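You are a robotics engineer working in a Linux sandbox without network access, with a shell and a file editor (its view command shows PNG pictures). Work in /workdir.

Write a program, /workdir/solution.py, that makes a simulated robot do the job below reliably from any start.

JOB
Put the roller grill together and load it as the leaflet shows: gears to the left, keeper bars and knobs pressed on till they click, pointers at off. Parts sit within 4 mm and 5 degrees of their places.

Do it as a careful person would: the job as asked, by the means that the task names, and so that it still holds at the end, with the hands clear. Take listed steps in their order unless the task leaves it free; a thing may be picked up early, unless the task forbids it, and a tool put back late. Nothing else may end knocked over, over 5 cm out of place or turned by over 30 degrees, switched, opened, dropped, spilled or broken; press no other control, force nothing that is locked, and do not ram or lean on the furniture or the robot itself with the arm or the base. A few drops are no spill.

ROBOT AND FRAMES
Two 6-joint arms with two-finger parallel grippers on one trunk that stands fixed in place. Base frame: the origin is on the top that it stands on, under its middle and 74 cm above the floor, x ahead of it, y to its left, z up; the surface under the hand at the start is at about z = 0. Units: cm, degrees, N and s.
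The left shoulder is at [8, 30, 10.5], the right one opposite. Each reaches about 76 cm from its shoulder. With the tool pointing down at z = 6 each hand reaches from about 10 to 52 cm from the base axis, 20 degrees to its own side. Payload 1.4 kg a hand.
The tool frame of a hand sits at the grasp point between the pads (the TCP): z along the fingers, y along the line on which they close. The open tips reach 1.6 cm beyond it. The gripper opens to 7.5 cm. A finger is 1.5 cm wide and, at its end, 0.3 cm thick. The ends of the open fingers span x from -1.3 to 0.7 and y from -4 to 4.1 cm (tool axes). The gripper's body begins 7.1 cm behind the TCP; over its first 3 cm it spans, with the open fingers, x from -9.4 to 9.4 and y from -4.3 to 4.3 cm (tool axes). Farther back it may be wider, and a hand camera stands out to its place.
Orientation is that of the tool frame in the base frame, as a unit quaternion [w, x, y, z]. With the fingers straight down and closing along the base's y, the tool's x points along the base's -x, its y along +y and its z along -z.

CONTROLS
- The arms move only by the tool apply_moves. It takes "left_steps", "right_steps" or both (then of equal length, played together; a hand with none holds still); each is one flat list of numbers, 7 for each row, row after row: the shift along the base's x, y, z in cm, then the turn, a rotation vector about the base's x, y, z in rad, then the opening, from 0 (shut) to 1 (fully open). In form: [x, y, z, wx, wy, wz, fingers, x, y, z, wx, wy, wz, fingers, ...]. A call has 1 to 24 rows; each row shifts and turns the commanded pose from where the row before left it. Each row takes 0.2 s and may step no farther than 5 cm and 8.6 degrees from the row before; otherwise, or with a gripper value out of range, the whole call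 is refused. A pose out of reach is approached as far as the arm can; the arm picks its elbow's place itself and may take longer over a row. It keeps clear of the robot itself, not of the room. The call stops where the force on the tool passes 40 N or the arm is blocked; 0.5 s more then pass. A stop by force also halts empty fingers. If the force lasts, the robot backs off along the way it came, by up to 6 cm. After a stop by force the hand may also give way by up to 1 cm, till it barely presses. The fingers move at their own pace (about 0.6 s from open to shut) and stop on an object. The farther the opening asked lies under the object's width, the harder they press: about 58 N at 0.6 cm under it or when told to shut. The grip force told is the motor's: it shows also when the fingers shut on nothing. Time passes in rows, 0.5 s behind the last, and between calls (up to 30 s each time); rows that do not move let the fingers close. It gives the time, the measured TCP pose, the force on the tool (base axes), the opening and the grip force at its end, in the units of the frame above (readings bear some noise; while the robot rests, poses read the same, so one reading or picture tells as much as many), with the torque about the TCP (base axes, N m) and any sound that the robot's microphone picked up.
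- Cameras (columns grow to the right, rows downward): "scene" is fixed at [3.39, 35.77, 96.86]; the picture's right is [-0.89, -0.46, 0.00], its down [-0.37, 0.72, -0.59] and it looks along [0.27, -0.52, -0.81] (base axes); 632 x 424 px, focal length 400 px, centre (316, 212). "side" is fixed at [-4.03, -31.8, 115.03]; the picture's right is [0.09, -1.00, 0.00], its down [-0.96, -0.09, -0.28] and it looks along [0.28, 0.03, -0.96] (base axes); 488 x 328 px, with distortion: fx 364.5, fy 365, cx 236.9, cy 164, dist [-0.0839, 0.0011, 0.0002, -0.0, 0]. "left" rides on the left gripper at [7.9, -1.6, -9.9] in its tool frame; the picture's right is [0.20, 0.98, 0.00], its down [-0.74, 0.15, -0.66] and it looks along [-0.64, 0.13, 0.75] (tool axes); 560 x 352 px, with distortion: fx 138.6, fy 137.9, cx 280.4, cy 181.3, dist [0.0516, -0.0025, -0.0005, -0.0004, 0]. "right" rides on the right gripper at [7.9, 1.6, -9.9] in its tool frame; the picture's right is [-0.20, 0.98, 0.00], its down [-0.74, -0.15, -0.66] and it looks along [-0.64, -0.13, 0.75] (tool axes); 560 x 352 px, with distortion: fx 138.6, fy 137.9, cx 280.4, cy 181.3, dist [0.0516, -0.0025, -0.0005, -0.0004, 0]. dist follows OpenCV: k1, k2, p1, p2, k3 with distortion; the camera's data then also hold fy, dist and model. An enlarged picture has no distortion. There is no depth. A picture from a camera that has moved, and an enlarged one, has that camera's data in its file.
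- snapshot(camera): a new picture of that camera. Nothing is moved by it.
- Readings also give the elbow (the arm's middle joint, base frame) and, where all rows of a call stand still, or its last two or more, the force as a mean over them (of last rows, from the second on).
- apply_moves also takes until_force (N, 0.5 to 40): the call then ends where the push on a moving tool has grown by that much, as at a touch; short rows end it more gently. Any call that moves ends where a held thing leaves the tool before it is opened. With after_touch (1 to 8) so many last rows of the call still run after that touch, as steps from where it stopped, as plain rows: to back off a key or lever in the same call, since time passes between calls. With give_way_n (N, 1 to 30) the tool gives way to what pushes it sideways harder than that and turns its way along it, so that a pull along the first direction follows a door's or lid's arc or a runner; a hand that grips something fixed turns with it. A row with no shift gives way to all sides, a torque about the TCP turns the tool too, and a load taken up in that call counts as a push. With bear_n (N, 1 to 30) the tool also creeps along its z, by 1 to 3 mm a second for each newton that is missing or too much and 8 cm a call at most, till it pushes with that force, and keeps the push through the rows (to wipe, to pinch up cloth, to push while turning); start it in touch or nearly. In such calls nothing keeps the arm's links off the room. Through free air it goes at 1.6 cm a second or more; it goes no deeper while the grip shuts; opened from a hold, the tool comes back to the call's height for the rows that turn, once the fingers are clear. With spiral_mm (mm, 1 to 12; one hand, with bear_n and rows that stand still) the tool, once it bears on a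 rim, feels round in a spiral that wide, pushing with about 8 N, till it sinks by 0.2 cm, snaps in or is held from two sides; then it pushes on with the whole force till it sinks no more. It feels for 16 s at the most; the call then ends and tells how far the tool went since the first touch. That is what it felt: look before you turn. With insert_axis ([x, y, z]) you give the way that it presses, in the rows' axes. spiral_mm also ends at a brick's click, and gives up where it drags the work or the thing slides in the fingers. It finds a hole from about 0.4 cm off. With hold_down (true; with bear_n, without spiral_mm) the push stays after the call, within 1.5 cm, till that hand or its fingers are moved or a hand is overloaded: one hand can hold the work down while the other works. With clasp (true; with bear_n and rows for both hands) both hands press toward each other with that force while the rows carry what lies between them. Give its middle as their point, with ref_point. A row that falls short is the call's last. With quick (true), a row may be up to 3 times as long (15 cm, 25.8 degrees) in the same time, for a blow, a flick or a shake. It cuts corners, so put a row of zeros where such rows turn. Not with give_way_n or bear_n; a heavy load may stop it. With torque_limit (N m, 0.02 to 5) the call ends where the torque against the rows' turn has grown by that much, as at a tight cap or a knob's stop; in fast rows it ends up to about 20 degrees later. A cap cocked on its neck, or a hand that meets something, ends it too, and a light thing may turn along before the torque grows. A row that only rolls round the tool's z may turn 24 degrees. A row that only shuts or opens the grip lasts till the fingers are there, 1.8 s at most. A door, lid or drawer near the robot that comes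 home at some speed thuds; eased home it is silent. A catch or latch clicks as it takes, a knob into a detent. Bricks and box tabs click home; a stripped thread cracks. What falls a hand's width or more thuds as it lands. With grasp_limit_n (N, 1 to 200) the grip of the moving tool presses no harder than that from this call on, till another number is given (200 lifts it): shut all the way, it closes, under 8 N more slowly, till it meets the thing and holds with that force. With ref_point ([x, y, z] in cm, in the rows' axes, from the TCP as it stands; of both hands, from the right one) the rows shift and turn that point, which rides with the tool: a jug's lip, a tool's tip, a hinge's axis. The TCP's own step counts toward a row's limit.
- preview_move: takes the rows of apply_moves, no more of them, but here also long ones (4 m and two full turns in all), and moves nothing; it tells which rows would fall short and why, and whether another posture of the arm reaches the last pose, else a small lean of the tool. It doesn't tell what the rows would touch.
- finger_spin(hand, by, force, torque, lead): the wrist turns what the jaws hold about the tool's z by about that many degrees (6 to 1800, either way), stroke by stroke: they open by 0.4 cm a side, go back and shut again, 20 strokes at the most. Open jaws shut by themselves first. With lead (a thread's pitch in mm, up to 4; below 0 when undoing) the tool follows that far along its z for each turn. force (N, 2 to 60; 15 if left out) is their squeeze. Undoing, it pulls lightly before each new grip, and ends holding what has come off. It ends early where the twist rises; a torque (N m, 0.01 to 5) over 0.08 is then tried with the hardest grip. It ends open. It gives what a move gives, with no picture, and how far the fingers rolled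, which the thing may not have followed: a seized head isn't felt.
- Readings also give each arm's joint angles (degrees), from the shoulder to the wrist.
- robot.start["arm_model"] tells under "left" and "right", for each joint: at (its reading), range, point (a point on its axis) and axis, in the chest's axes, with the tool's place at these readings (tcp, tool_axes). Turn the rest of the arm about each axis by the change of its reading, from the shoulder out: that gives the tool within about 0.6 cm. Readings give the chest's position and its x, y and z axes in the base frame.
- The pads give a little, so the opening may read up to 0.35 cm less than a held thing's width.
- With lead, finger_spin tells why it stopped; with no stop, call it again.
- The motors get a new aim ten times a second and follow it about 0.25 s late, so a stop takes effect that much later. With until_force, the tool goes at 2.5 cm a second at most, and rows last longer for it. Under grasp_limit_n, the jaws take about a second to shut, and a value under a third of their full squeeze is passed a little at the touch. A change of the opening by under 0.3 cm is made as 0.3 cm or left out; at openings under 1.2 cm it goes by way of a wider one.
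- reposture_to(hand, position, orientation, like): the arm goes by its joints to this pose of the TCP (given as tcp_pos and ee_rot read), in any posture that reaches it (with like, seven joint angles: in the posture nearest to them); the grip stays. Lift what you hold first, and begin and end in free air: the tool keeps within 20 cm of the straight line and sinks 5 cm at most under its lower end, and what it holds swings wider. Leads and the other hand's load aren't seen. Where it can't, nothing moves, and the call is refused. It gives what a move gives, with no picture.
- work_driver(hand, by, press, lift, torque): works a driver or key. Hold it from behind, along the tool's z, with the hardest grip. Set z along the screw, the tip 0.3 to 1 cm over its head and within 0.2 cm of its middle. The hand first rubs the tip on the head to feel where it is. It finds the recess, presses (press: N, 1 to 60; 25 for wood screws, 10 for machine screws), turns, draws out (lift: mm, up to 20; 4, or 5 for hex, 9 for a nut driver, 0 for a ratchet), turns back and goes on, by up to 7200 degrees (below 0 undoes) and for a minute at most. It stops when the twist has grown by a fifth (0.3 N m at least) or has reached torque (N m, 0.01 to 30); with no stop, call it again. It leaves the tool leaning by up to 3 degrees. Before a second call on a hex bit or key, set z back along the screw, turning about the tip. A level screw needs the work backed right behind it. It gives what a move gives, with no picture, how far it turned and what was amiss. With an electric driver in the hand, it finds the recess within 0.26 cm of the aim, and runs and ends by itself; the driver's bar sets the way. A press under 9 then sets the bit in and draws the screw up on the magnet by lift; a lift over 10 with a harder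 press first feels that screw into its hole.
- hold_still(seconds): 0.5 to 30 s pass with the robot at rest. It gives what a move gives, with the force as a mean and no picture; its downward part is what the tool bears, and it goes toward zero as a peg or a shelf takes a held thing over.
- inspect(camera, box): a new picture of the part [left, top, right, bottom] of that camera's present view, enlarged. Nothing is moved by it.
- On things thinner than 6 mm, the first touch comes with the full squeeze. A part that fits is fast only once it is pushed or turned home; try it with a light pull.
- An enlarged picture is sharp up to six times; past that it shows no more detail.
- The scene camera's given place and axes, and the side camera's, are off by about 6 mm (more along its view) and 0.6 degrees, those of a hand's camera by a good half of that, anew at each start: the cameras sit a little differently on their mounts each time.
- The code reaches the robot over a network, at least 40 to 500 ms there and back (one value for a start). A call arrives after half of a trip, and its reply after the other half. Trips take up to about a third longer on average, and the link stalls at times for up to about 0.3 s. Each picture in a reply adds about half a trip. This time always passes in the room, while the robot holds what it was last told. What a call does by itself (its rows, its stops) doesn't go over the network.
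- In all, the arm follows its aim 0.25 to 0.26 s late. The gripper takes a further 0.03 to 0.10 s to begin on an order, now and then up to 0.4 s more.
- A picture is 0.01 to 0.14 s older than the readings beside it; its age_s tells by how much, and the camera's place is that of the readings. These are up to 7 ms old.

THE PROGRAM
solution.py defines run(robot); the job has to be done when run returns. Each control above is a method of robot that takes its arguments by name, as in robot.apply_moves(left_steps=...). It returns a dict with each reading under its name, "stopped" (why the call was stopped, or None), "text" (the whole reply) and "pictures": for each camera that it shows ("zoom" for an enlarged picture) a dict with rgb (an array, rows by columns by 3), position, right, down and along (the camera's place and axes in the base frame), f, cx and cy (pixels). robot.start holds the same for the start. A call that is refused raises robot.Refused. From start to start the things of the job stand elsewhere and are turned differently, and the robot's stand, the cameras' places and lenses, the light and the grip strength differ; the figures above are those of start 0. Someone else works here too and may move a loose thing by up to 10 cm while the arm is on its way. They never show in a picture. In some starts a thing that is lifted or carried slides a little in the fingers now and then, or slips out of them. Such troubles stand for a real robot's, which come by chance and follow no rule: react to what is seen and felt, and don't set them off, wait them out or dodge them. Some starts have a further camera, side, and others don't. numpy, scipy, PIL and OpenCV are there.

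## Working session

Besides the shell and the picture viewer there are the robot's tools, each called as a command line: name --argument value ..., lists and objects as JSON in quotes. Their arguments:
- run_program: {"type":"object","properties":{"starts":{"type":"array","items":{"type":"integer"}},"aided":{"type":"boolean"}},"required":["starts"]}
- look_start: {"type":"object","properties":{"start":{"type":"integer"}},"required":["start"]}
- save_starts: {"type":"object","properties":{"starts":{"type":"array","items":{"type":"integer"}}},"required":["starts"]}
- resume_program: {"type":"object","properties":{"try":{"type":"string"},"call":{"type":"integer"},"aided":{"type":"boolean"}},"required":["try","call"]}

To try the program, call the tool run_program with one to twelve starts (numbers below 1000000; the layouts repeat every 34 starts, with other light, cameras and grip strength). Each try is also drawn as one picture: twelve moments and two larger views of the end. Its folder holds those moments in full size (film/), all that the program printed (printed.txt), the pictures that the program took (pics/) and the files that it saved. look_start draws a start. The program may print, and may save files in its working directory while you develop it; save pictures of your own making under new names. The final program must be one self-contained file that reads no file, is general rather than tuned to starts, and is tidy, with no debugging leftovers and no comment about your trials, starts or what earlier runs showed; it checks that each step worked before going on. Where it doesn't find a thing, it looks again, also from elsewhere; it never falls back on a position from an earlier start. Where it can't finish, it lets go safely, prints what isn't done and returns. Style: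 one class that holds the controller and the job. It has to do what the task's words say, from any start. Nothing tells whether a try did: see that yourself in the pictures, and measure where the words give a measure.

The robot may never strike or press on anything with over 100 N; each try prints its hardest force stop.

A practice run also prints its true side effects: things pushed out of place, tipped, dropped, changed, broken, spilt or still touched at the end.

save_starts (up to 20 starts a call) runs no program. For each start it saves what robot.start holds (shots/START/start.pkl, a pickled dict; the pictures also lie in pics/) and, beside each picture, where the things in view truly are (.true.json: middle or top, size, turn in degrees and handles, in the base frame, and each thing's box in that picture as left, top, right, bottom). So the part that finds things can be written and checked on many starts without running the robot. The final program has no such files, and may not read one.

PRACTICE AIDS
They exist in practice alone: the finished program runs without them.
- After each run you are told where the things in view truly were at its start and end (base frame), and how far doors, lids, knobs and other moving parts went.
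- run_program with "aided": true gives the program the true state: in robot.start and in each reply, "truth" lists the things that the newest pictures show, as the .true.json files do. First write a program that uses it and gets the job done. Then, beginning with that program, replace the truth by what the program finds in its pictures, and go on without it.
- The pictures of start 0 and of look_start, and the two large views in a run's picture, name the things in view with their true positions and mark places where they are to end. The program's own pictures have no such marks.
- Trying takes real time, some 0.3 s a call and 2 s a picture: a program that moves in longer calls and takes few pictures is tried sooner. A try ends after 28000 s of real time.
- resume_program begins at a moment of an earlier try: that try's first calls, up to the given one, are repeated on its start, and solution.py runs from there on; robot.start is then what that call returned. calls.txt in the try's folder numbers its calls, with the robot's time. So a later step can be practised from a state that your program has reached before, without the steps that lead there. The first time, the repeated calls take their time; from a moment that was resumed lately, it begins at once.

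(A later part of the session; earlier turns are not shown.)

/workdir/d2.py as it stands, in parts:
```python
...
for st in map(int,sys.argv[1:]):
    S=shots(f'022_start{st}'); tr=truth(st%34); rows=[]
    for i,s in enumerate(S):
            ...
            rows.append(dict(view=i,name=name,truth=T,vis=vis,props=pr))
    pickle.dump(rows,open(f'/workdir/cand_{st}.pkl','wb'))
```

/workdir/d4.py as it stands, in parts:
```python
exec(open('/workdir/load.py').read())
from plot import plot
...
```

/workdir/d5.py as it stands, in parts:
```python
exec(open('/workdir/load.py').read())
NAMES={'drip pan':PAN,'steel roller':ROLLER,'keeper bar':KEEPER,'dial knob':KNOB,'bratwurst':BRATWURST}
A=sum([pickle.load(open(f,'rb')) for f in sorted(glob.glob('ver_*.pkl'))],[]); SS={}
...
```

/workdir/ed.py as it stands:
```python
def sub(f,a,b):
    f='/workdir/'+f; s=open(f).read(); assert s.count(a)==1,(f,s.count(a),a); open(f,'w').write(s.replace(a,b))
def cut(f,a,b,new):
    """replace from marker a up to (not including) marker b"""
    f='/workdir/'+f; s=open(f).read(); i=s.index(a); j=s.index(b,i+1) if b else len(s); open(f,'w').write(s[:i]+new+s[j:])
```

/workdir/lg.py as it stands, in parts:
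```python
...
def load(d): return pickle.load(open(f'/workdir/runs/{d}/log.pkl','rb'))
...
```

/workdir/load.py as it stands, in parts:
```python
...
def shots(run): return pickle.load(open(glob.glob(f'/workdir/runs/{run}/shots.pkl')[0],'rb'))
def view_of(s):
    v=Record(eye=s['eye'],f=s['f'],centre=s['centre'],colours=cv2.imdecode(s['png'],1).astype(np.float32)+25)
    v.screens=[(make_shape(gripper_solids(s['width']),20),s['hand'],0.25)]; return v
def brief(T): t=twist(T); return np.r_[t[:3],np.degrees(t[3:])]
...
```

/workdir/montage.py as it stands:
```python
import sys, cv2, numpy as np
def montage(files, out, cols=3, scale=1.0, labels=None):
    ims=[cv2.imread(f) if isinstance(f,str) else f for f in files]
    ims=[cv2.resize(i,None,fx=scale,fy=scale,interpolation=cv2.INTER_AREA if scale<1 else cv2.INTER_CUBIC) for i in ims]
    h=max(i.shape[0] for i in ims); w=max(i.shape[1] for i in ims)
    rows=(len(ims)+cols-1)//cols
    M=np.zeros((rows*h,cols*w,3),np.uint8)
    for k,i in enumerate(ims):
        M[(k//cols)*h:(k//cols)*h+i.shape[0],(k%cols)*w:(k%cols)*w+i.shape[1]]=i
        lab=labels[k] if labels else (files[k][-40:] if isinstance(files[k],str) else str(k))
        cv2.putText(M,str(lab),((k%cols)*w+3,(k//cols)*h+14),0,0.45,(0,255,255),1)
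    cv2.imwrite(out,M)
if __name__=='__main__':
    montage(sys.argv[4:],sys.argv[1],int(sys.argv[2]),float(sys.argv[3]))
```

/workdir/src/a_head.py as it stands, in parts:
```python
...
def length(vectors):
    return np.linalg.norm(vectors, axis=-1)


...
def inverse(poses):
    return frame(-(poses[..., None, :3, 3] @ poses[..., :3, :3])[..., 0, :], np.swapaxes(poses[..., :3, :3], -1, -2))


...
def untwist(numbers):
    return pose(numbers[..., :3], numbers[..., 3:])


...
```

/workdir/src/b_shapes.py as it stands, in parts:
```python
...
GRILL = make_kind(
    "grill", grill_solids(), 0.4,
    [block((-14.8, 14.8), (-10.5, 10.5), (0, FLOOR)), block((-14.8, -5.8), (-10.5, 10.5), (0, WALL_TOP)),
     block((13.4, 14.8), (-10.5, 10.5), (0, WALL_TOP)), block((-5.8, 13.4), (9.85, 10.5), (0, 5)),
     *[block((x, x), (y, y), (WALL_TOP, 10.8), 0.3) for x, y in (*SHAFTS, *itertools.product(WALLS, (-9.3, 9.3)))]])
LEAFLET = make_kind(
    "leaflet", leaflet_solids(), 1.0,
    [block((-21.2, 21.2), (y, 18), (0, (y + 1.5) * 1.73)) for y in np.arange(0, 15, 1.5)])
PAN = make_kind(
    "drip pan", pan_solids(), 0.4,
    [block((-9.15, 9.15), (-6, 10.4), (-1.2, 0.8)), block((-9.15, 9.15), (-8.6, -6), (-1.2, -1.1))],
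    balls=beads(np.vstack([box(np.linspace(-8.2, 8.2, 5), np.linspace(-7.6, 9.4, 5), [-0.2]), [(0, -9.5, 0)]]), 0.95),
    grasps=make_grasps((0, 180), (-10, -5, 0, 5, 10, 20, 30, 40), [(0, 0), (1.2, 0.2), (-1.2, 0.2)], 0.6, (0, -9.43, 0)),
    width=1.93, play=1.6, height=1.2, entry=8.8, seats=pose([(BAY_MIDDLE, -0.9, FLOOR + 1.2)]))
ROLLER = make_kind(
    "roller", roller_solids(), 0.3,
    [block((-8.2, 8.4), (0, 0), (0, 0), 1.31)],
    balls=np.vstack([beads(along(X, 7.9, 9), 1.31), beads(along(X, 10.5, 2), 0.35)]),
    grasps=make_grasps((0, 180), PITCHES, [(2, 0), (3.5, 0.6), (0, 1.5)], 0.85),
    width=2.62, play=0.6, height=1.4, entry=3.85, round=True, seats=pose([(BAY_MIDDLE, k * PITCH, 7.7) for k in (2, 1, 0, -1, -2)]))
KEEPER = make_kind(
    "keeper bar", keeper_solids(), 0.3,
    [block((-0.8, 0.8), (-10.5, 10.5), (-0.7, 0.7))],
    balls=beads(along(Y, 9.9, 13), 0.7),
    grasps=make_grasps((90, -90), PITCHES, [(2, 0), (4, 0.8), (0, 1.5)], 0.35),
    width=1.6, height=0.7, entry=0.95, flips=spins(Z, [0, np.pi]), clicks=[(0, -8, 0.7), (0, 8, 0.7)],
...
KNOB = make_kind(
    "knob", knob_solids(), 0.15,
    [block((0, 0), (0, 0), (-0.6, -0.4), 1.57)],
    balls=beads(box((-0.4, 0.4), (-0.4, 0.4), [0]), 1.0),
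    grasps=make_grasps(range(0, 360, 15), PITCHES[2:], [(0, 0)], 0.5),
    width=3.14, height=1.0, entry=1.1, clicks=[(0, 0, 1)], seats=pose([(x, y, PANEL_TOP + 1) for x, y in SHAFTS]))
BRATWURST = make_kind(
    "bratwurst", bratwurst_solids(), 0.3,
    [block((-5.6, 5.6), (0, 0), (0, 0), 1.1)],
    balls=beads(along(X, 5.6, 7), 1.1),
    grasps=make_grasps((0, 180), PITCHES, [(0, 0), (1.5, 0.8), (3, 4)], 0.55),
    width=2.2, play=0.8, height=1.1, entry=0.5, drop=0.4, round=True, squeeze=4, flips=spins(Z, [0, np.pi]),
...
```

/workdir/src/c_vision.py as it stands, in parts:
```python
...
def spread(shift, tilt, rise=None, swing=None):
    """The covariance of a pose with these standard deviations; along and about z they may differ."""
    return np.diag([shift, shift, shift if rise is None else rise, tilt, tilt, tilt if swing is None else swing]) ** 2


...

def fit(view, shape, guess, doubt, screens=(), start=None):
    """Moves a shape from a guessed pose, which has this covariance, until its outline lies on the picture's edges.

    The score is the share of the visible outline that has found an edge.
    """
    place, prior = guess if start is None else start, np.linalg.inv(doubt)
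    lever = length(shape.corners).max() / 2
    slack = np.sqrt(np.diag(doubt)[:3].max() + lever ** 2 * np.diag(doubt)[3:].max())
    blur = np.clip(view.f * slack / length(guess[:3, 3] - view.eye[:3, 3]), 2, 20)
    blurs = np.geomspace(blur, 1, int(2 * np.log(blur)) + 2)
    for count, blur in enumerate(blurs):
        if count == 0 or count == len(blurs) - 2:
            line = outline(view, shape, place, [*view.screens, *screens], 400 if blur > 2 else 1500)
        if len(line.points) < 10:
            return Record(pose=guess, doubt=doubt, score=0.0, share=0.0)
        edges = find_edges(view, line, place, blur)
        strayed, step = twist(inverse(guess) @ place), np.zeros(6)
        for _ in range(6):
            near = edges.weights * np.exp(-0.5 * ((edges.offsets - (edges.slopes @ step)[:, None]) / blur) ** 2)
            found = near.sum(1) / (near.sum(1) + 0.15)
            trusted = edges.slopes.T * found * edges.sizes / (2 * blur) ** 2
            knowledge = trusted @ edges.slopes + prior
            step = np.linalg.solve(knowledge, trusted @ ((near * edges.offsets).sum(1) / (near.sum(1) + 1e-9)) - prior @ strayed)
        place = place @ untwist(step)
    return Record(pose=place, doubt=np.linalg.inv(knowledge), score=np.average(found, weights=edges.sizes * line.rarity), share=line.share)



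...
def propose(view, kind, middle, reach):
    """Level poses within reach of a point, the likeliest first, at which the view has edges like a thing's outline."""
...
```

View /workdir/m.png

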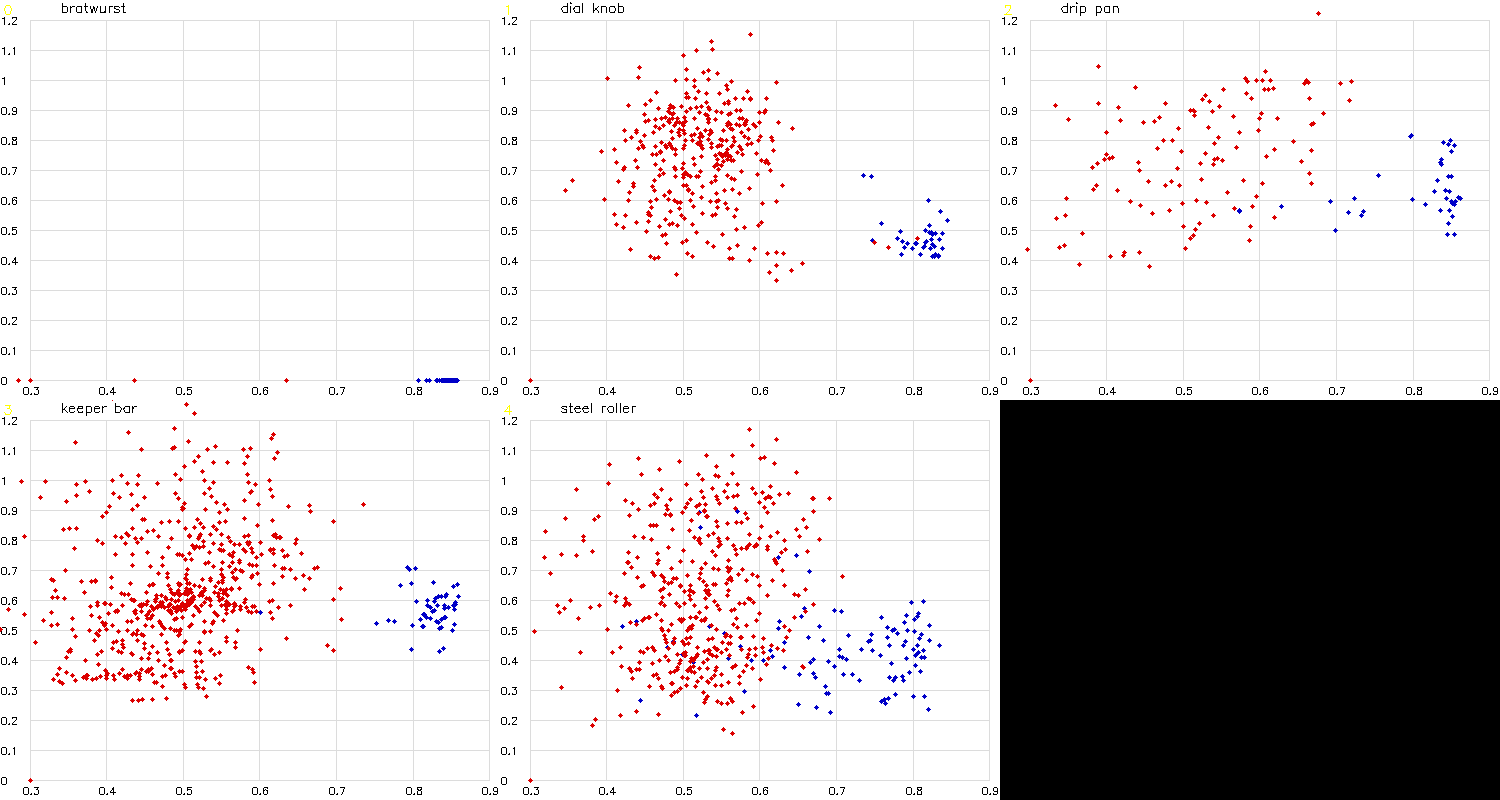

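```bash
cd /workdir && cat > d3.py <<'EOF'
exec(open('/workdir/load.py').read()); cv2.setNumThreads(1)
NAMES={'drip pan':PAN,'steel roller':ROLLER,'keeper bar':KEEPER,'dial knob':KNOB,'bratwurst':BRATWURST}
HEIGHTS={'steel roller':(1.4,2.7),'bratwurst':(1.1,2.1)}
rng=np.random.default_rng(0)
def best_fit(view, shape, guess, doubt, screens=(), tries=1, enough=0.78):
    best = fit(view, shape, guess, doubt, screens)
    for _ in range(tries - 1):
        if best.score < enough:
            start = guess @ untwist(rng.multivariate_normal(np.zeros(6), doubt))
            best = max(best, fit(view, shape, guess, doubt, screens, start), key=lambda item: item.score)
    return best
for st in map(int,sys.argv[1:]):
    S=shots(f'022_start{st}'); out=[]
    for i,s in enumerate(S):
        if s['tag']!='survey': continue
        v=view_of(s); v.screens+=[(GRILL.shape,s['grill'],0.3),(LEAFLET.shape,s['leaflet'],0.3)]
        r=[r for r in pickle.load(open(f'cand_{st}.pkl','rb')) if r['view']==i and r['name']=='steel roller'][0]
        if not any(r['vis']): continue
        kind=ROLLER; res={}
        pr=[p for h in (1.4,2.7) for p in propose(v,Record(**{**kind.__dict__,'height':h}),s['target'],20)]
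        for P,vis in zip(r['truth'],r['vis']):
            if not vis: continue
            o=best_fit(v,kind.shape,P,spread(0.5,0.01,0.2,0.02),tries=12)
            near=[(sc,Q) for sc,Q in pr if length(Q[:2,3]-P[:2,3])<3]
            fs=[(round(sc,2),Q[2,3],round(fit(v,kind.shape,Q,spread(0.25,0.01,0.25,0.025)).score,2),brief(inverse(o.pose)@Q)[[0,1,5]].round(1).tolist()) for sc,Q in near]
            print(st,i,P[2,3],f'oracle {o.score:.2f} sh {o.share:.2f}',str(fs).replace('np.float32','').replace('np.float64','').replace('(','').replace(')',''),flush=True)
EOF
python d3.py 102 104 106 109 110 112 > a.txt & python d3.py 114 116 119 123 128 131 > b.txt; wait; cat a.txt b.txt | cut -c1-170
```

```text
102 29 2.7 oracle 0.81 sh 1.00 [0.78, 1.4, 0.56, [-0.6, 0.1, 2.1], 0.73, 1.4, 0.5, [-0.7, -1.7, -11.2], 0.66, 1.4, 0.5, [2.4, 2.0, -1.2], 0.8, 2.7, 0.81, [-0.1, -0.0, -1.
102 29 2.7 oracle 0.81 sh 1.00 [0.77, 1.4, 0.7, [-0.2, -0.2, -1.3], 0.65, 1.4, 0.46, [2.4, 2.0, -1.3], 0.8, 2.7, 0.81, [-0.1, 0.0, -1.3]]
102 29 2.7 oracle 0.84 sh 1.00 [0.75, 1.4, 0.74, [-0.4, -0.1, -1.2], 0.8, 2.7, 0.84, [-0.2, -0.2, -1.2]]
102 29 2.7 oracle 0.82 sh 1.00 [0.76, 1.4, 0.73, [-0.4, -0.0, -1.1], 0.82, 2.7, 0.82, [-0.1, -0.1, -1.1]]
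104 29 2.7 oracle 0.82 sh 0.92 [0.76, 1.4, 0.76, [-0.6, 0.1, 1.1], 0.69, 1.4, 0.51, [-0.1, 2.6, -2.2], 0.68, 1.4, 0.52, [1.7, 2.3, -2.2], 0.83, 2.7, 0.82, [0.2, 0.1, -2.2
104 29 2.7 oracle 0.79 sh 0.92 [0.73, 1.4, 0.76, [-0.6, -0.2, -2.4], 0.69, 1.4, 0.51, [-0.1, -2.2, -2.4], 0.66, 1.4, 0.59, [1.9, 2.3, -2.4], 0.79, 2.7, 0.8, [0.2, 0.0, 0.
104 29 2.7 oracle 0.82 sh 0.92 [0.75, 1.4, 0.77, [-0.6, 0.2, 0.9], 0.7, 1.4, 0.52, [2.1, 1.9, -5.7], 0.68, 1.4, 0.48, [0.4, 1.9, -5.7], 0.81, 2.7, 0.82, [0.1, 0.2, 0.9], 
104 29 2.7 oracle 0.81 sh 0.91 [0.74, 1.4, 0.57, [-0.6, 1.6, 7.4], 0.72, 1.4, 0.74, [-0.6, 0.1, -2.5], 0.68, 1.4, 0.63, [1.9, 2.1, -2.5], 0.75, 2.7, 0.81, [0.1, -0.1, 0.8
104 29 2.7 oracle 0.79 sh 0.91 [0.81, 1.4, 0.67, [-0.4, 0.1, -2.4], 0.82, 2.7, 0.78, [0.1, -0.4, 0.9]]
104 30 2.7 oracle 0.80 sh 0.86 [0.71, 1.4, 0.63, [-0.6, 0.5, 3.3], 0.56, 1.4, 0.63, [1.4, -1.2, 6.6], 0.69, 2.7, 0.67, [-0.1, 0.5, 3.3], 0.61, 2.7, 0.5, [-0.9, -1.7, 19.8
106 28 2.7 oracle 0.68 sh 1.00 [0.72, 1.4, 0.64, [1.7, 2.1, -1.5], 0.71, 1.4, 0.67, [0.4, -0.4, 1.8], 0.76, 2.7, 0.61, [0.3, -0.1, -1.5], 0.73, 2.7, 0.65, [0.7, 2.3, -1.5
106 28 2.7 oracle 0.68 sh 1.00 [0.7, 1.4, 0.77, [0.7, -0.2, -2.6], 0.68, 1.4, 0.55, [2.5, 2.1, -2.6], 0.66, 1.4, 0.64, [-1.4, -0.1, -2.6], 0.74, 2.7, 0.75, [-0.0, -0.0, -
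106 28 2.7 oracle 0.74 sh 1.00 [0.69, 1.4, 0.75, [0.8, 0.2, -0.9], 0.69, 2.7, 0.74, [-0.0, 0.2, -0.9], 0.62, 2.7, 0.55, [2.1, 2.2, -0.9]]
106 28 2.7 oracle 0.50 sh 1.00 [0.69, 1.4, 0.74, [-0.1, -1.2, -0.4], 0.64, 1.4, 0.44, [-2.4, -0.1, -172.2], 0.69, 2.7, 0.69, [-1.0, -1.5, -0.4]]
106 28 2.7 oracle 0.70 sh 1.00 [0.72, 1.4, 0.79, [0.7, 0.1, -0.5], 0.66, 1.4, 0.5, [-1.6, -0.1, -0.5], 0.71, 2.7, 0.71, [-0.1, -0.2, -0.5]]
106 29 2.7 oracle 0.82 sh 1.00 [0.74, 1.4, 0.7, [-0.4, 0.1, -0.7], 0.64, 1.4, 0.43, [2.5, 2.4, -0.7], 0.76, 2.7, 0.82, [-0.2, 0.0, -0.7], 0.64, 2.7, 0.37, [2.2, 2.2, -0.7
106 29 2.7 oracle 0.81 sh 1.00 [0.77, 1.4, 0.72, [-0.4, 0.2, -0.5], 0.78, 2.7, 0.81, [-0.2, -0.1, -0.5]]
106 29 2.7 oracle 0.78 sh 1.00 [0.77, 1.4, 0.57, [-0.5, 0.1, -3.8], 0.74, 1.4, 0.51, [-0.8, 2.0, 6.1], 0.81, 2.7, 0.79, [-0.3, -0.2, -0.5]]
106 29 2.7 oracle 0.76 sh 1.00 [0.8, 1.4, 0.63, [-0.8, 0.0, -3.6], 0.8, 2.7, 0.64, [-0.1, -0.4, -0.3]]
106 29 2.7 oracle 0.75 sh 0.92 [0.76, 1.4, 0.7, [-0.5, 0.3, -3.8], 0.73, 2.7, 0.73, [-0.1, -0.3, -0.5]]
106 30 2.7 oracle 0.69 sh 1.00 [0.75, 1.4, 0.66, [-0.1, -0.4, 0.1], 0.69, 1.4, 0.48, [-0.5, -2.1, -9.8], 0.61, 1.4, 0.48, [2.3, -2.2, 6.7], 0.53, 1.4, 0.44, [3.0, 0.7, -6
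109 28 2.7 oracle 0.77 sh 1.00 [0.7, 1.4, 0.41, [1.6, 1.0, -11.5], 0.69, 1.4, 0.67, [-0.4, -0.2, -1.5], 0.76, 2.7, 0.77, [0.4, -0.1, -1.5], 0.68, 2.7, 0.43, [-0.4, 1.7, 1
109 28 2.7 oracle 0.81 sh 0.88 [0.67, 1.4, 0.47, [-0.8, 1.4, 8.5], 0.66, 1.4, 0.73, [-0.5, 0.2, 1.9], 0.58, 1.4, 0.4, [1.9, 1.0, -11.3], 0.66, 2.7, 0.81, [0.2, -0.1, -1.4
109 29 2.7 oracle 0.79 sh 1.00 [0.73, 1.4, 0.71, [-0.5, 0.3, 2.0], 0.72, 1.4, 0.51, [-0.7, 2.1, 11.9], 0.7, 1.4, 0.53, [-0.4, -1.6, -11.2], 0.77, 2.7, 0.79, [-0.0, -0.1, 
109 29 2.7 oracle 0.76 sh 0.88 [0.75, 1.4, 0.51, [-0.8, 2.2, 11.8], 0.74, 1.4, 0.71, [-0.4, 0.2, -1.4], 0.75, 2.7, 0.76, [-0.2, -0.3, -1.4], 0.71, 2.7, 0.5, [-0.8, 2.2, 1
109 29 2.7 oracle 0.70 sh 1.00 [0.77, 1.4, 0.63, [-0.5, 0.6, -4.9], 0.75, 1.4, 0.51, [-0.8, -2.0, 11.6], 0.77, 2.7, 0.68, [-0.1, 0.2, -1.6], 0.71, 2.7, 0.5, [-0.8, -2.0, 
110 26 2.7 oracle 0.78 sh 1.00 [0.75, 1.4, 0.73, [-1.0, -0.0, -1.2], 0.6, 1.4, 0.43, [0.6, 2.6, 25.2], 0.78, 2.7, 0.78, [-0.2, -0.2, -1.2], 0.67, 2.7, 0.59, [-0.2, 2.3, -
110 26 2.7 oracle 0.79 sh 1.00 [0.76, 1.4, 0.64, [-1.4, 1.8, 7.9], 0.75, 1.4, 0.74, [-1.0, 0.0, -2.0], 0.68, 1.4, 0.66, [-1.4, -1.5, -11.9], 0.66, 1.4, 0.49, [1.0, 2.9, 1
110 26 2.7 oracle 0.81 sh 1.00 [0.76, 1.4, 0.76, [-0.7, 0.6, -2.0], 0.66, 1.4, 0.49, [1.0, -1.8, 176.3], 0.82, 2.7, 0.81, [-0.1, -0.2, -2.0]]
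110 27 2.7 oracle 0.75 sh 1.00 []
110 27 2.7 oracle 0.79 sh 1.00 [0.95, 1.4, 0.48, [-1.8, 1.2, -8.6]]
110 27 2.7 oracle 0.80 sh 1.00 []
110 28 2.7 oracle 0.79 sh 0.80 [0.66, 1.4, 0.44, [-1.8, 1.9, -18.6], 0.64, 1.4, 0.63, [-1.1, -0.3, -2.0], 0.65, 2.7, 0.4, [-2.0, 1.9, -18.6], 0.63, 2.7, 0.65, [-1.4, -0.0
110 28 2.7 oracle 0.81 sh 0.80 [0.64, 1.4, 0.44, [-1.6, 2.0, -18.3], 0.62, 2.7, 0.38, [-2.1, 1.7, -18.3], 0.6, 2.7, 0.64, [-1.4, -0.3, -1.8]]
110 28 2.7 oracle 0.77 sh 0.79 [0.68, 1.4, 0.48, [-1.3, -0.3, -1.7], 0.67, 1.4, 0.4, [-1.9, 1.7, -18.2], 0.67, 2.7, 0.48, [-1.9, 1.7, -14.9], 0.62, 2.7, 0.57, [-1.5, -0.6
110 29 2.7 oracle 0.77 sh 0.90 [0.7, 1.4, 0.59, [-0.3, -0.0, -1.8], 0.7, 1.4, 0.51, [-0.5, 3.0, -11.7], 0.69, 1.4, 0.49, [-0.7, -1.8, -11.7], 0.75, 2.7, 0.71, [-0.1, 0.2,
110 29 2.7 oracle 0.78 sh 1.00 [0.72, 1.4, 0.68, [-0.4, -0.1, -1.5], 0.7, 1.4, 0.51, [-0.5, -1.9, -11.4], 0.67, 1.4, 0.52, [-0.6, 3.1, -11.4], 0.81, 2.7, 0.78, [-0.2, -0.
110 29 2.7 oracle 0.81 sh 1.00 [0.73, 1.4, 0.73, [-0.3, -0.1, -1.6], 0.69, 1.4, 0.46, [-0.7, 1.9, 11.7], 0.67, 1.4, 0.52, [-0.6, -1.6, -11.5], 0.77, 2.7, 0.81, [-0.3, -0.
110 29 2.7 oracle 0.77 sh 1.00 [0.73, 1.4, 0.68, [-0.1, -0.0, -1.4], 0.77, 2.7, 0.77, [-0.1, -0.3, -1.4]]
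110 30 2.7 oracle 0.77 sh 1.00 [0.77, 1.4, 0.75, [0.4, -0.1, 1.4], 0.82, 2.7, 0.62, [0.1, 0.7, -1.9]]
112 28 2.7 oracle 0.78 sh 1.00 [0.73, 1.4, 0.37, [-2.2, 1.2, 11.7], 0.67, 1.4, 0.5, [1.6, 1.5, -8.2], 0.66, 1.4, 0.7, [-0.1, 0.1, -1.5], 0.63, 1.4, 0.43, [3.0, -0.9, 11.7
112 28 2.7 oracle 0.77 sh 1.00 [0.69, 1.4, 0.39, [-2.0, 1.5, 11.7], 0.68, 1.4, 0.53, [-0.1, 2.6, -18.0], 0.68, 1.4, 0.55, [-1.2, 0.0, -1.5], 0.68, 2.7, 0.77, [0.3, -0.1, 
112 29 1.4 oracle 0.81 sh 1.00 [0.83, 1.4, 0.81, [-0.5, 0.2, -0.9], 0.85, 2.7, 0.8, [0.3, -0.5, -0.9]]
112 29 2.7 oracle 0.77 sh 0.99 [0.69, 1.4, 0.69, [-0.0, 0.3, -0.9], 0.66, 1.4, 0.51, [-0.6, 2.0, 12.3], 0.65, 1.4, 0.45, [0.9, -1.4, 9.0], 0.72, 2.7, 0.76, [-0.2, -0.2, -
112 29 2.7 oracle 0.77 sh 1.00 [0.74, 1.4, 0.71, [-0.2, 0.3, -1.1], 0.66, 1.4, 0.51, [-0.7, -2.7, 12.1], 0.77, 2.7, 0.76, [-0.1, -0.2, -1.1]]
112 30 2.7 oracle 0.78 sh 0.81 [0.72, 1.4, 0.46, [-0.5, -1.8, -10.8], 0.71, 1.4, 0.73, [-0.4, 0.0, -0.9], 0.69, 1.4, 0.5, [-0.6, 2.7, -14.2], 0.57, 1.4, 0.48, [2.1, 0.2, 
114 28 1.4 oracle 0.79 sh 1.00 [0.77, 1.4, 0.78, [-0.6, -0.1, -2.4], 0.75, 2.7, 0.66, [-0.2, -0.5, -2.4]]
114 29 1.4 oracle 0.71 sh 0.84 [0.58, 1.4, 0.7, [0.1, 0.1, 1.4], 0.62, 2.7, 0.7, [-0.1, 0.0, 1.4]]
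114 29 2.7 oracle 0.76 sh 1.00 [0.74, 1.4, 0.6, [-1.6, 1.5, 8.1], 0.78, 2.7, 0.71, [-0.1, -0.5, -1.8]]
114 29 2.7 oracle 0.74 sh 1.00 [0.75, 1.4, 0.57, [-1.5, -0.7, -8.2], 0.83, 2.7, 0.64, [-0.1, -0.3, -1.6]]
114 29 2.7 oracle 0.72 sh 1.00 [0.75, 1.4, 0.56, [-1.5, -0.5, -7.8], 0.74, 1.4, 0.6, [-1.6, 1.8, 5.4], 0.68, 1.4, 0.53, [0.1, 2.5, -7.8], 0.84, 2.7, 0.68, [-0.0, -0.2, -1
114 29 2.7 oracle 0.73 sh 1.00 [0.72, 1.4, 0.66, [-1.1, 0.3, -4.5], 0.68, 1.4, 0.53, [0.1, -2.3, -7.8], 0.77, 2.7, 0.68, [-0.1, -0.5, -4.5]]
114 30 2.7 oracle 0.76 sh 1.00 [0.74, 1.4, 0.5, [-0.3, 0.5, 4.1], 0.78, 2.7, 0.69, [0.2, 0.3, 0.8]]
114 30 2.7 oracle 0.71 sh 1.00 [0.77, 1.4, 0.5, [-0.5, 0.5, 4.8], 0.76, 1.4, 0.47, [-0.4, -1.8, -8.4], 0.78, 2.7, 0.58, [0.4, 0.2, 1.5], 0.71, 2.7, 0.64, [2.3, -2.1, -1.8
116 26 2.7 oracle 0.79 sh 1.00 [0.97, 2.7, 0.51, [-0.4, 2.1, -174.2]]
116 28 2.7 oracle 0.77 sh 1.00 [0.67, 1.4, 0.45, [-0.2, 2.8, -15.4], 0.66, 1.4, 0.53, [-1.6, 2.0, -173.9], 0.66, 1.4, 0.66, [0.5, 0.1, 1.1], 0.7, 2.7, 0.77, [0.3, 0.1, 1.
116 28 2.7 oracle 0.82 sh 1.00 [0.72, 1.4, 0.66, [0.2, 0.1, -2.1], 0.68, 1.4, 0.52, [-0.4, 2.8, -18.6], 0.67, 1.4, 0.45, [-0.1, -2.0, -15.3], 0.66, 1.4, 0.48, [-1.7, -0.6
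116 28 2.7 oracle 0.77 sh 1.00 [0.72, 1.4, 0.65, [0.4, 0.5, 1.1], 0.68, 1.4, 0.54, [-0.2, 2.7, -18.7], 0.68, 1.4, 0.52, [-0.4, -2.0, -18.7], 0.77, 2.7, 0.67, [0.5, -0.2, 
119 28 1.4 oracle 0.79 sh 1.00 [0.75, 1.4, 0.65, [-0.0, -0.2, -179.9], 0.76, 2.7, 0.65, [-0.1, -0.8, -1.6]]
119 28 2.7 oracle 0.76 sh 1.00 [0.77, 1.4, 0.63, [-0.5, 0.2, -0.3], 0.81, 2.7, 0.76, [0.3, 0.1, -0.3], 0.64, 2.7, 0.5, [2.0, 2.7, -0.3]]
119 28 2.7 oracle 0.73 sh 1.00 [0.76, 1.4, 0.63, [-0.4, 0.1, -0.2], 0.71, 1.4, 0.47, [-0.5, -1.4, -10.1], 0.77, 2.7, 0.73, [0.1, 0.1, -0.2], 0.7, 2.7, 0.46, [-0.6, 3.1, -
119 29 1.4 oracle 0.80 sh 0.90 [0.69, 1.4, 0.81, [-0.0, -0.2, -0.8], 0.66, 2.7, 0.75, [0.0, -0.5, -0.8]]
119 29 2.7 oracle 0.81 sh 1.00 [0.72, 1.4, 0.73, [-1.1, 0.2, 0.1], 0.56, 1.4, 0.5, [1.8, 1.7, -6.5], 0.75, 2.7, 0.81, [-0.3, 0.1, 0.1], 0.69, 2.7, 0.58, [-0.5, 2.1, 13.3]
119 29 2.7 oracle 0.78 sh 1.00 [0.75, 1.4, 0.61, [-1.0, -0.2, -3.2], 0.72, 1.4, 0.59, [-1.4, 1.6, 6.7], 0.79, 2.7, 0.69, [-0.3, -0.5, -3.2], 0.74, 2.7, 0.57, [-0.4, 2.1, 
119 29 2.7 oracle 0.77 sh 1.00 [0.76, 1.4, 0.62, [-0.7, 0.1, -3.1], 0.83, 2.7, 0.69, [-0.2, -0.5, -3.1], 0.75, 2.7, 0.57, [-0.3, 1.8, 10.1], 0.74, 2.7, 0.57, [-0.4, -2.7,
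119 29 2.7 oracle 0.78 sh 1.00 [0.75, 1.4, 0.61, [-0.6, 0.3, -3.0], 0.83, 2.7, 0.67, [-0.2, -0.5, -3.0]]
119 30 2.7 oracle 0.80 sh 1.00 [0.74, 1.4, 0.66, [-0.6, 0.2, 3.2], 0.73, 1.4, 0.59, [-0.7, -1.8, -10.0], 0.77, 2.7, 0.8, [-0.1, -0.1, -0.1], 0.75, 2.7, 0.58, [-0.2, -1.6,
119 30 2.7 oracle 0.77 sh 1.00 [0.75, 1.4, 0.64, [-0.7, 0.4, 3.0], 0.77, 2.7, 0.76, [0.0, -0.2, -0.3], 0.72, 2.7, 0.53, [-0.4, -1.7, -10.2]]
123 27 1.4 oracle 0.70 sh 0.97 [0.65, 1.4, 0.69, [-0.1, -0.2, -1.3], 0.7, 2.7, 0.68, [0.9, -0.4, -1.3]]
123 28 1.4 oracle 0.77 sh 0.99 [0.65, 1.4, 0.77, [0.4, -0.2, -1.2], 0.54, 2.7, 0.76, [0.4, -0.4, -1.2]]
123 30 1.4 oracle 0.79 sh 1.00 [0.81, 1.4, 0.66, [-0.2, 0.3, 1.5], 0.61, 1.4, 0.45, [-1.0, 3.0, 21.3], 0.79, 2.7, 0.68, [0.3, 0.5, -1.8], 0.67, 2.7, 0.44, [-0.8, 3.5, 21.
123 30 1.4 oracle 0.80 sh 0.95 [0.76, 1.4, 0.81, [-0.1, -0.0, -0.7], 0.72, 2.7, 0.74, [-0.1, 0.5, -0.7], 0.67, 2.7, 0.44, [-0.0, -2.3, 15.8]]
123 30 2.7 oracle 0.79 sh 1.00 [0.7, 1.4, 0.53, [-1.4, 1.6, 9.1], 0.68, 1.4, 0.71, [-1.1, 0.1, -0.8], 0.74, 2.7, 0.79, [-0.4, -0.1, -0.8], 0.62, 2.7, 0.56, [2.3, 1.9, -0.
123 30 2.7 oracle 0.79 sh 1.00 [0.75, 1.4, 0.57, [-1.0, 1.8, 9.3], 0.74, 1.4, 0.74, [-0.7, 0.1, -0.6], 0.61, 1.4, 0.56, [1.9, 2.4, -3.9], 0.78, 2.7, 0.79, [-0.2, -0.1, -0
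123 30 2.7 oracle 0.79 sh 1.00 [0.75, 1.4, 0.64, [-0.6, 0.1, -3.9], 0.8, 2.7, 0.79, [-0.4, -0.2, -0.6]]
123 31 2.7 oracle 0.68 sh 0.99 [0.69, 1.4, 0.68, [-0.6, 0.1, 3.9], 0.64, 1.4, 0.58, [2.8, 2.3, 0.6], 0.75, 2.7, 0.77, [-0.1, -0.1, 0.6], 0.67, 2.7, 0.55, [2.6, 2.3, 0.6],
123 31 2.7 oracle 0.74 sh 1.00 [0.68, 1.4, 0.6, [-0.2, 0.3, 2.1], 0.7, 2.7, 0.74, [-0.1, 0.0, -1.2], 0.65, 2.7, 0.49, [0.1, -1.5, 5.4], 0.57, 2.7, 0.42, [2.6, 0.3, 2.1]]
128 28 2.7 oracle 0.81 sh 1.00 [0.73, 2.7, 0.81, [0.4, -0.1, -0.1], 0.65, 2.7, 0.65, [-1.6, -0.0, -0.1]]
128 28 2.7 oracle 0.81 sh 1.00 [0.69, 1.4, 0.5, [-0.1, 2.6, -16.5], 0.69, 1.4, 0.48, [1.5, -1.2, 9.9], 0.68, 1.4, 0.73, [0.6, 0.2, 0.0], 0.69, 2.7, 0.8, [0.4, -0.1, 0.0],
128 28 2.7 oracle 0.78 sh 1.00 [0.72, 1.4, 0.48, [-0.3, 2.6, -16.4], 0.7, 1.4, 0.48, [-1.3, -0.3, 0.1], 0.69, 1.4, 0.71, [0.4, 0.1, 0.1], 0.69, 1.4, 0.5, [-0.1, -2.2, -16
128 28 2.7 oracle 0.77 sh 1.00 [0.74, 1.4, 0.47, [-0.3, 2.6, -16.5], 0.72, 1.4, 0.48, [-0.3, -2.2, -16.5], 0.71, 1.4, 0.69, [0.4, 0.4, -0.0], 0.75, 2.7, 0.76, [0.5, -0.1,
128 29 2.7 oracle 0.76 sh 0.97 [0.66, 1.4, 0.67, [-0.9, -0.2, 0.1], 0.63, 1.4, 0.52, [-0.7, -2.0, -13.1], 0.73, 2.7, 0.76, [-0.1, -0.1, 0.1], 0.67, 2.7, 0.54, [-0.4, 2.6,
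128 29 2.7 oracle 0.77 sh 1.00 [0.68, 1.4, 0.67, [-0.9, -0.2, 0.4], 0.67, 1.4, 0.54, [-1.3, 1.5, 10.3], 0.66, 1.4, 0.54, [-1.2, -1.5, -9.5], 0.72, 2.7, 0.77, [-0.1, -0.1,
128 29 2.7 oracle 0.80 sh 1.00 [0.71, 1.4, 0.72, [-0.7, 0.1, 0.4], 0.71, 1.4, 0.57, [-1.1, 2.3, 13.6], 0.67, 1.4, 0.55, [-1.3, -1.2, -9.5], 0.76, 2.7, 0.8, [-0.1, -0.1, 0
128 29 2.7 oracle 0.78 sh 1.00 [0.74, 1.4, 0.64, [-0.7, 0.0, -3.0], 0.71, 1.4, 0.57, [-1.1, -2.5, 13.6], 0.76, 2.7, 0.77, [-0.1, -0.4, 0.3], 0.73, 2.7, 0.57, [-0.4, -2.7,
128 30 2.7 oracle 0.69 sh 1.00 [0.74, 1.4, 0.53, [-0.4, -2.4, -12.9], 0.74, 1.4, 0.66, [-0.4, -0.2, 3.6], 0.79, 2.7, 0.77, [0.1, -0.4, 0.3], 0.74, 2.7, 0.51, [0.1, -2.4, 
131 29 1.4 oracle 0.71 sh 1.00 [0.85, 1.4, 0.77, [-0.0, -0.4, 0.6], 0.66, 1.4, 0.51, [3.5, 0.1, -177.8], 0.82, 2.7, 0.68, [0.2, 0.3, 0.6], 0.67, 2.7, 0.48, [3.0, 0.8, -17
131 29 2.7 oracle 0.78 sh 0.86 [0.69, 1.4, 0.61, [0.5, -0.2, -178.8], 0.64, 1.4, 0.56, [-0.7, 3.4, -10.4], 0.69, 2.7, 0.65, [0.6, 0.0, -178.8], 0.67, 2.7, 0.55, [-0.4, 3.
131 29 2.7 oracle 0.79 sh 0.86 [0.68, 1.4, 0.54, [0.4, 0.3, 178.0], 0.67, 1.4, 0.53, [-1.5, 1.2, -26.7], 0.64, 1.4, 0.56, [-0.7, -1.4, -10.2], 0.75, 2.7, 0.53, [-0.3, 3.4
131 29 2.7 oracle 0.77 sh 1.00 [0.77, 1.4, 0.71, [-0.4, 0.1, -0.1], 0.72, 1.4, 0.54, [-0.8, -1.4, -10.1], 0.8, 2.7, 0.77, [-0.2, 0.1, -0.1], 0.75, 2.7, 0.53, [-0.3, -1.4,
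131 29 2.7 oracle 0.80 sh 1.00 [0.71, 1.4, 0.74, [-0.6, 0.4, 0.2], 0.69, 1.4, 0.54, [-0.9, -1.4, -9.7], 0.74, 2.7, 0.8, [-0.1, 0.1, 0.2], 0.69, 2.7, 0.52, [-0.2, -1.4, -9
```

```bash
cd /workdir && python - <<'EOF'
from ed import *
sub('src/c_vision.py',"def fit(view, shape, guess, doubt, screens=(), start=None):","def fit(view, shape, guess, doubt, screens=(), start=None, reach=1.0):")
sub('src/c_vision.py',"blur = np.clip(view.f * slack /","blur = np.clip(reach * view.f * slack /")
EOF
cat > d3.py <<'EOF'
exec(open('/workdir/load.py').read()); cv2.setNumThreads(1)
rng=np.random.default_rng(0); R={}
for st in map(int,sys.argv[1:]):
    S=shots(f'022_start{st}')
    for r in pickle.load(open(f'cand_{st}.pkl','rb')):
        if r['name']!='steel roller': continue
        s=S[r['view']]; v=view_of(s); v.screens+=[(GRILL.shape,s['grill'],0.3),(LEAFLET.shape,s['leaflet'],0.3)]
        for P,vis in zip(r['truth'],r['vis']):
            if not vis: continue
            D=spread(0.4,0.01,0.25,0.03)
            for reach in (1,0.5,0.25):
                R.setdefault(reach,[]).append([fit(v,ROLLER.shape,P,D,(),P@untwist(rng.multivariate_normal(np.zeros(6),D)),reach).score for _ in range(10)])
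top=np.max([np.max(R[k],1) for k in R],0); print('top',np.percentile(top,[0,10,25,50]))
for k in R: print(k,'hit rate per start',(np.array(R[k])>top[:,None]-0.03).mean(),'any',(np.array(R[k]).max(1)>top-0.03).mean())
EOF
python d3.py 102 104 106 109 110 112 > a.txt & python d3.py 114 116 119 123 128 131 > b.txt; wait; cat a.txt b.txt | cut -c1-170
```

```text
top [0.51 0.69 0.76 0.78]
1 hit rate per start 0.6217391304347826 any 0.9347826086956522
0.5 hit rate per start 0.44130434782608696 any 0.8913043478260869
0.25 hit rate per start 0.44565217391304346 any 0.8913043478260869
top [0.68 0.72 0.76 0.78]
1 hit rate per start 0.7155555555555555 any 0.9333333333333333
0.5 hit rate per start 0.56 any 0.9555555555555556
0.25 hit rate per start 0.6111111111111112 any 0.9555555555555556
```

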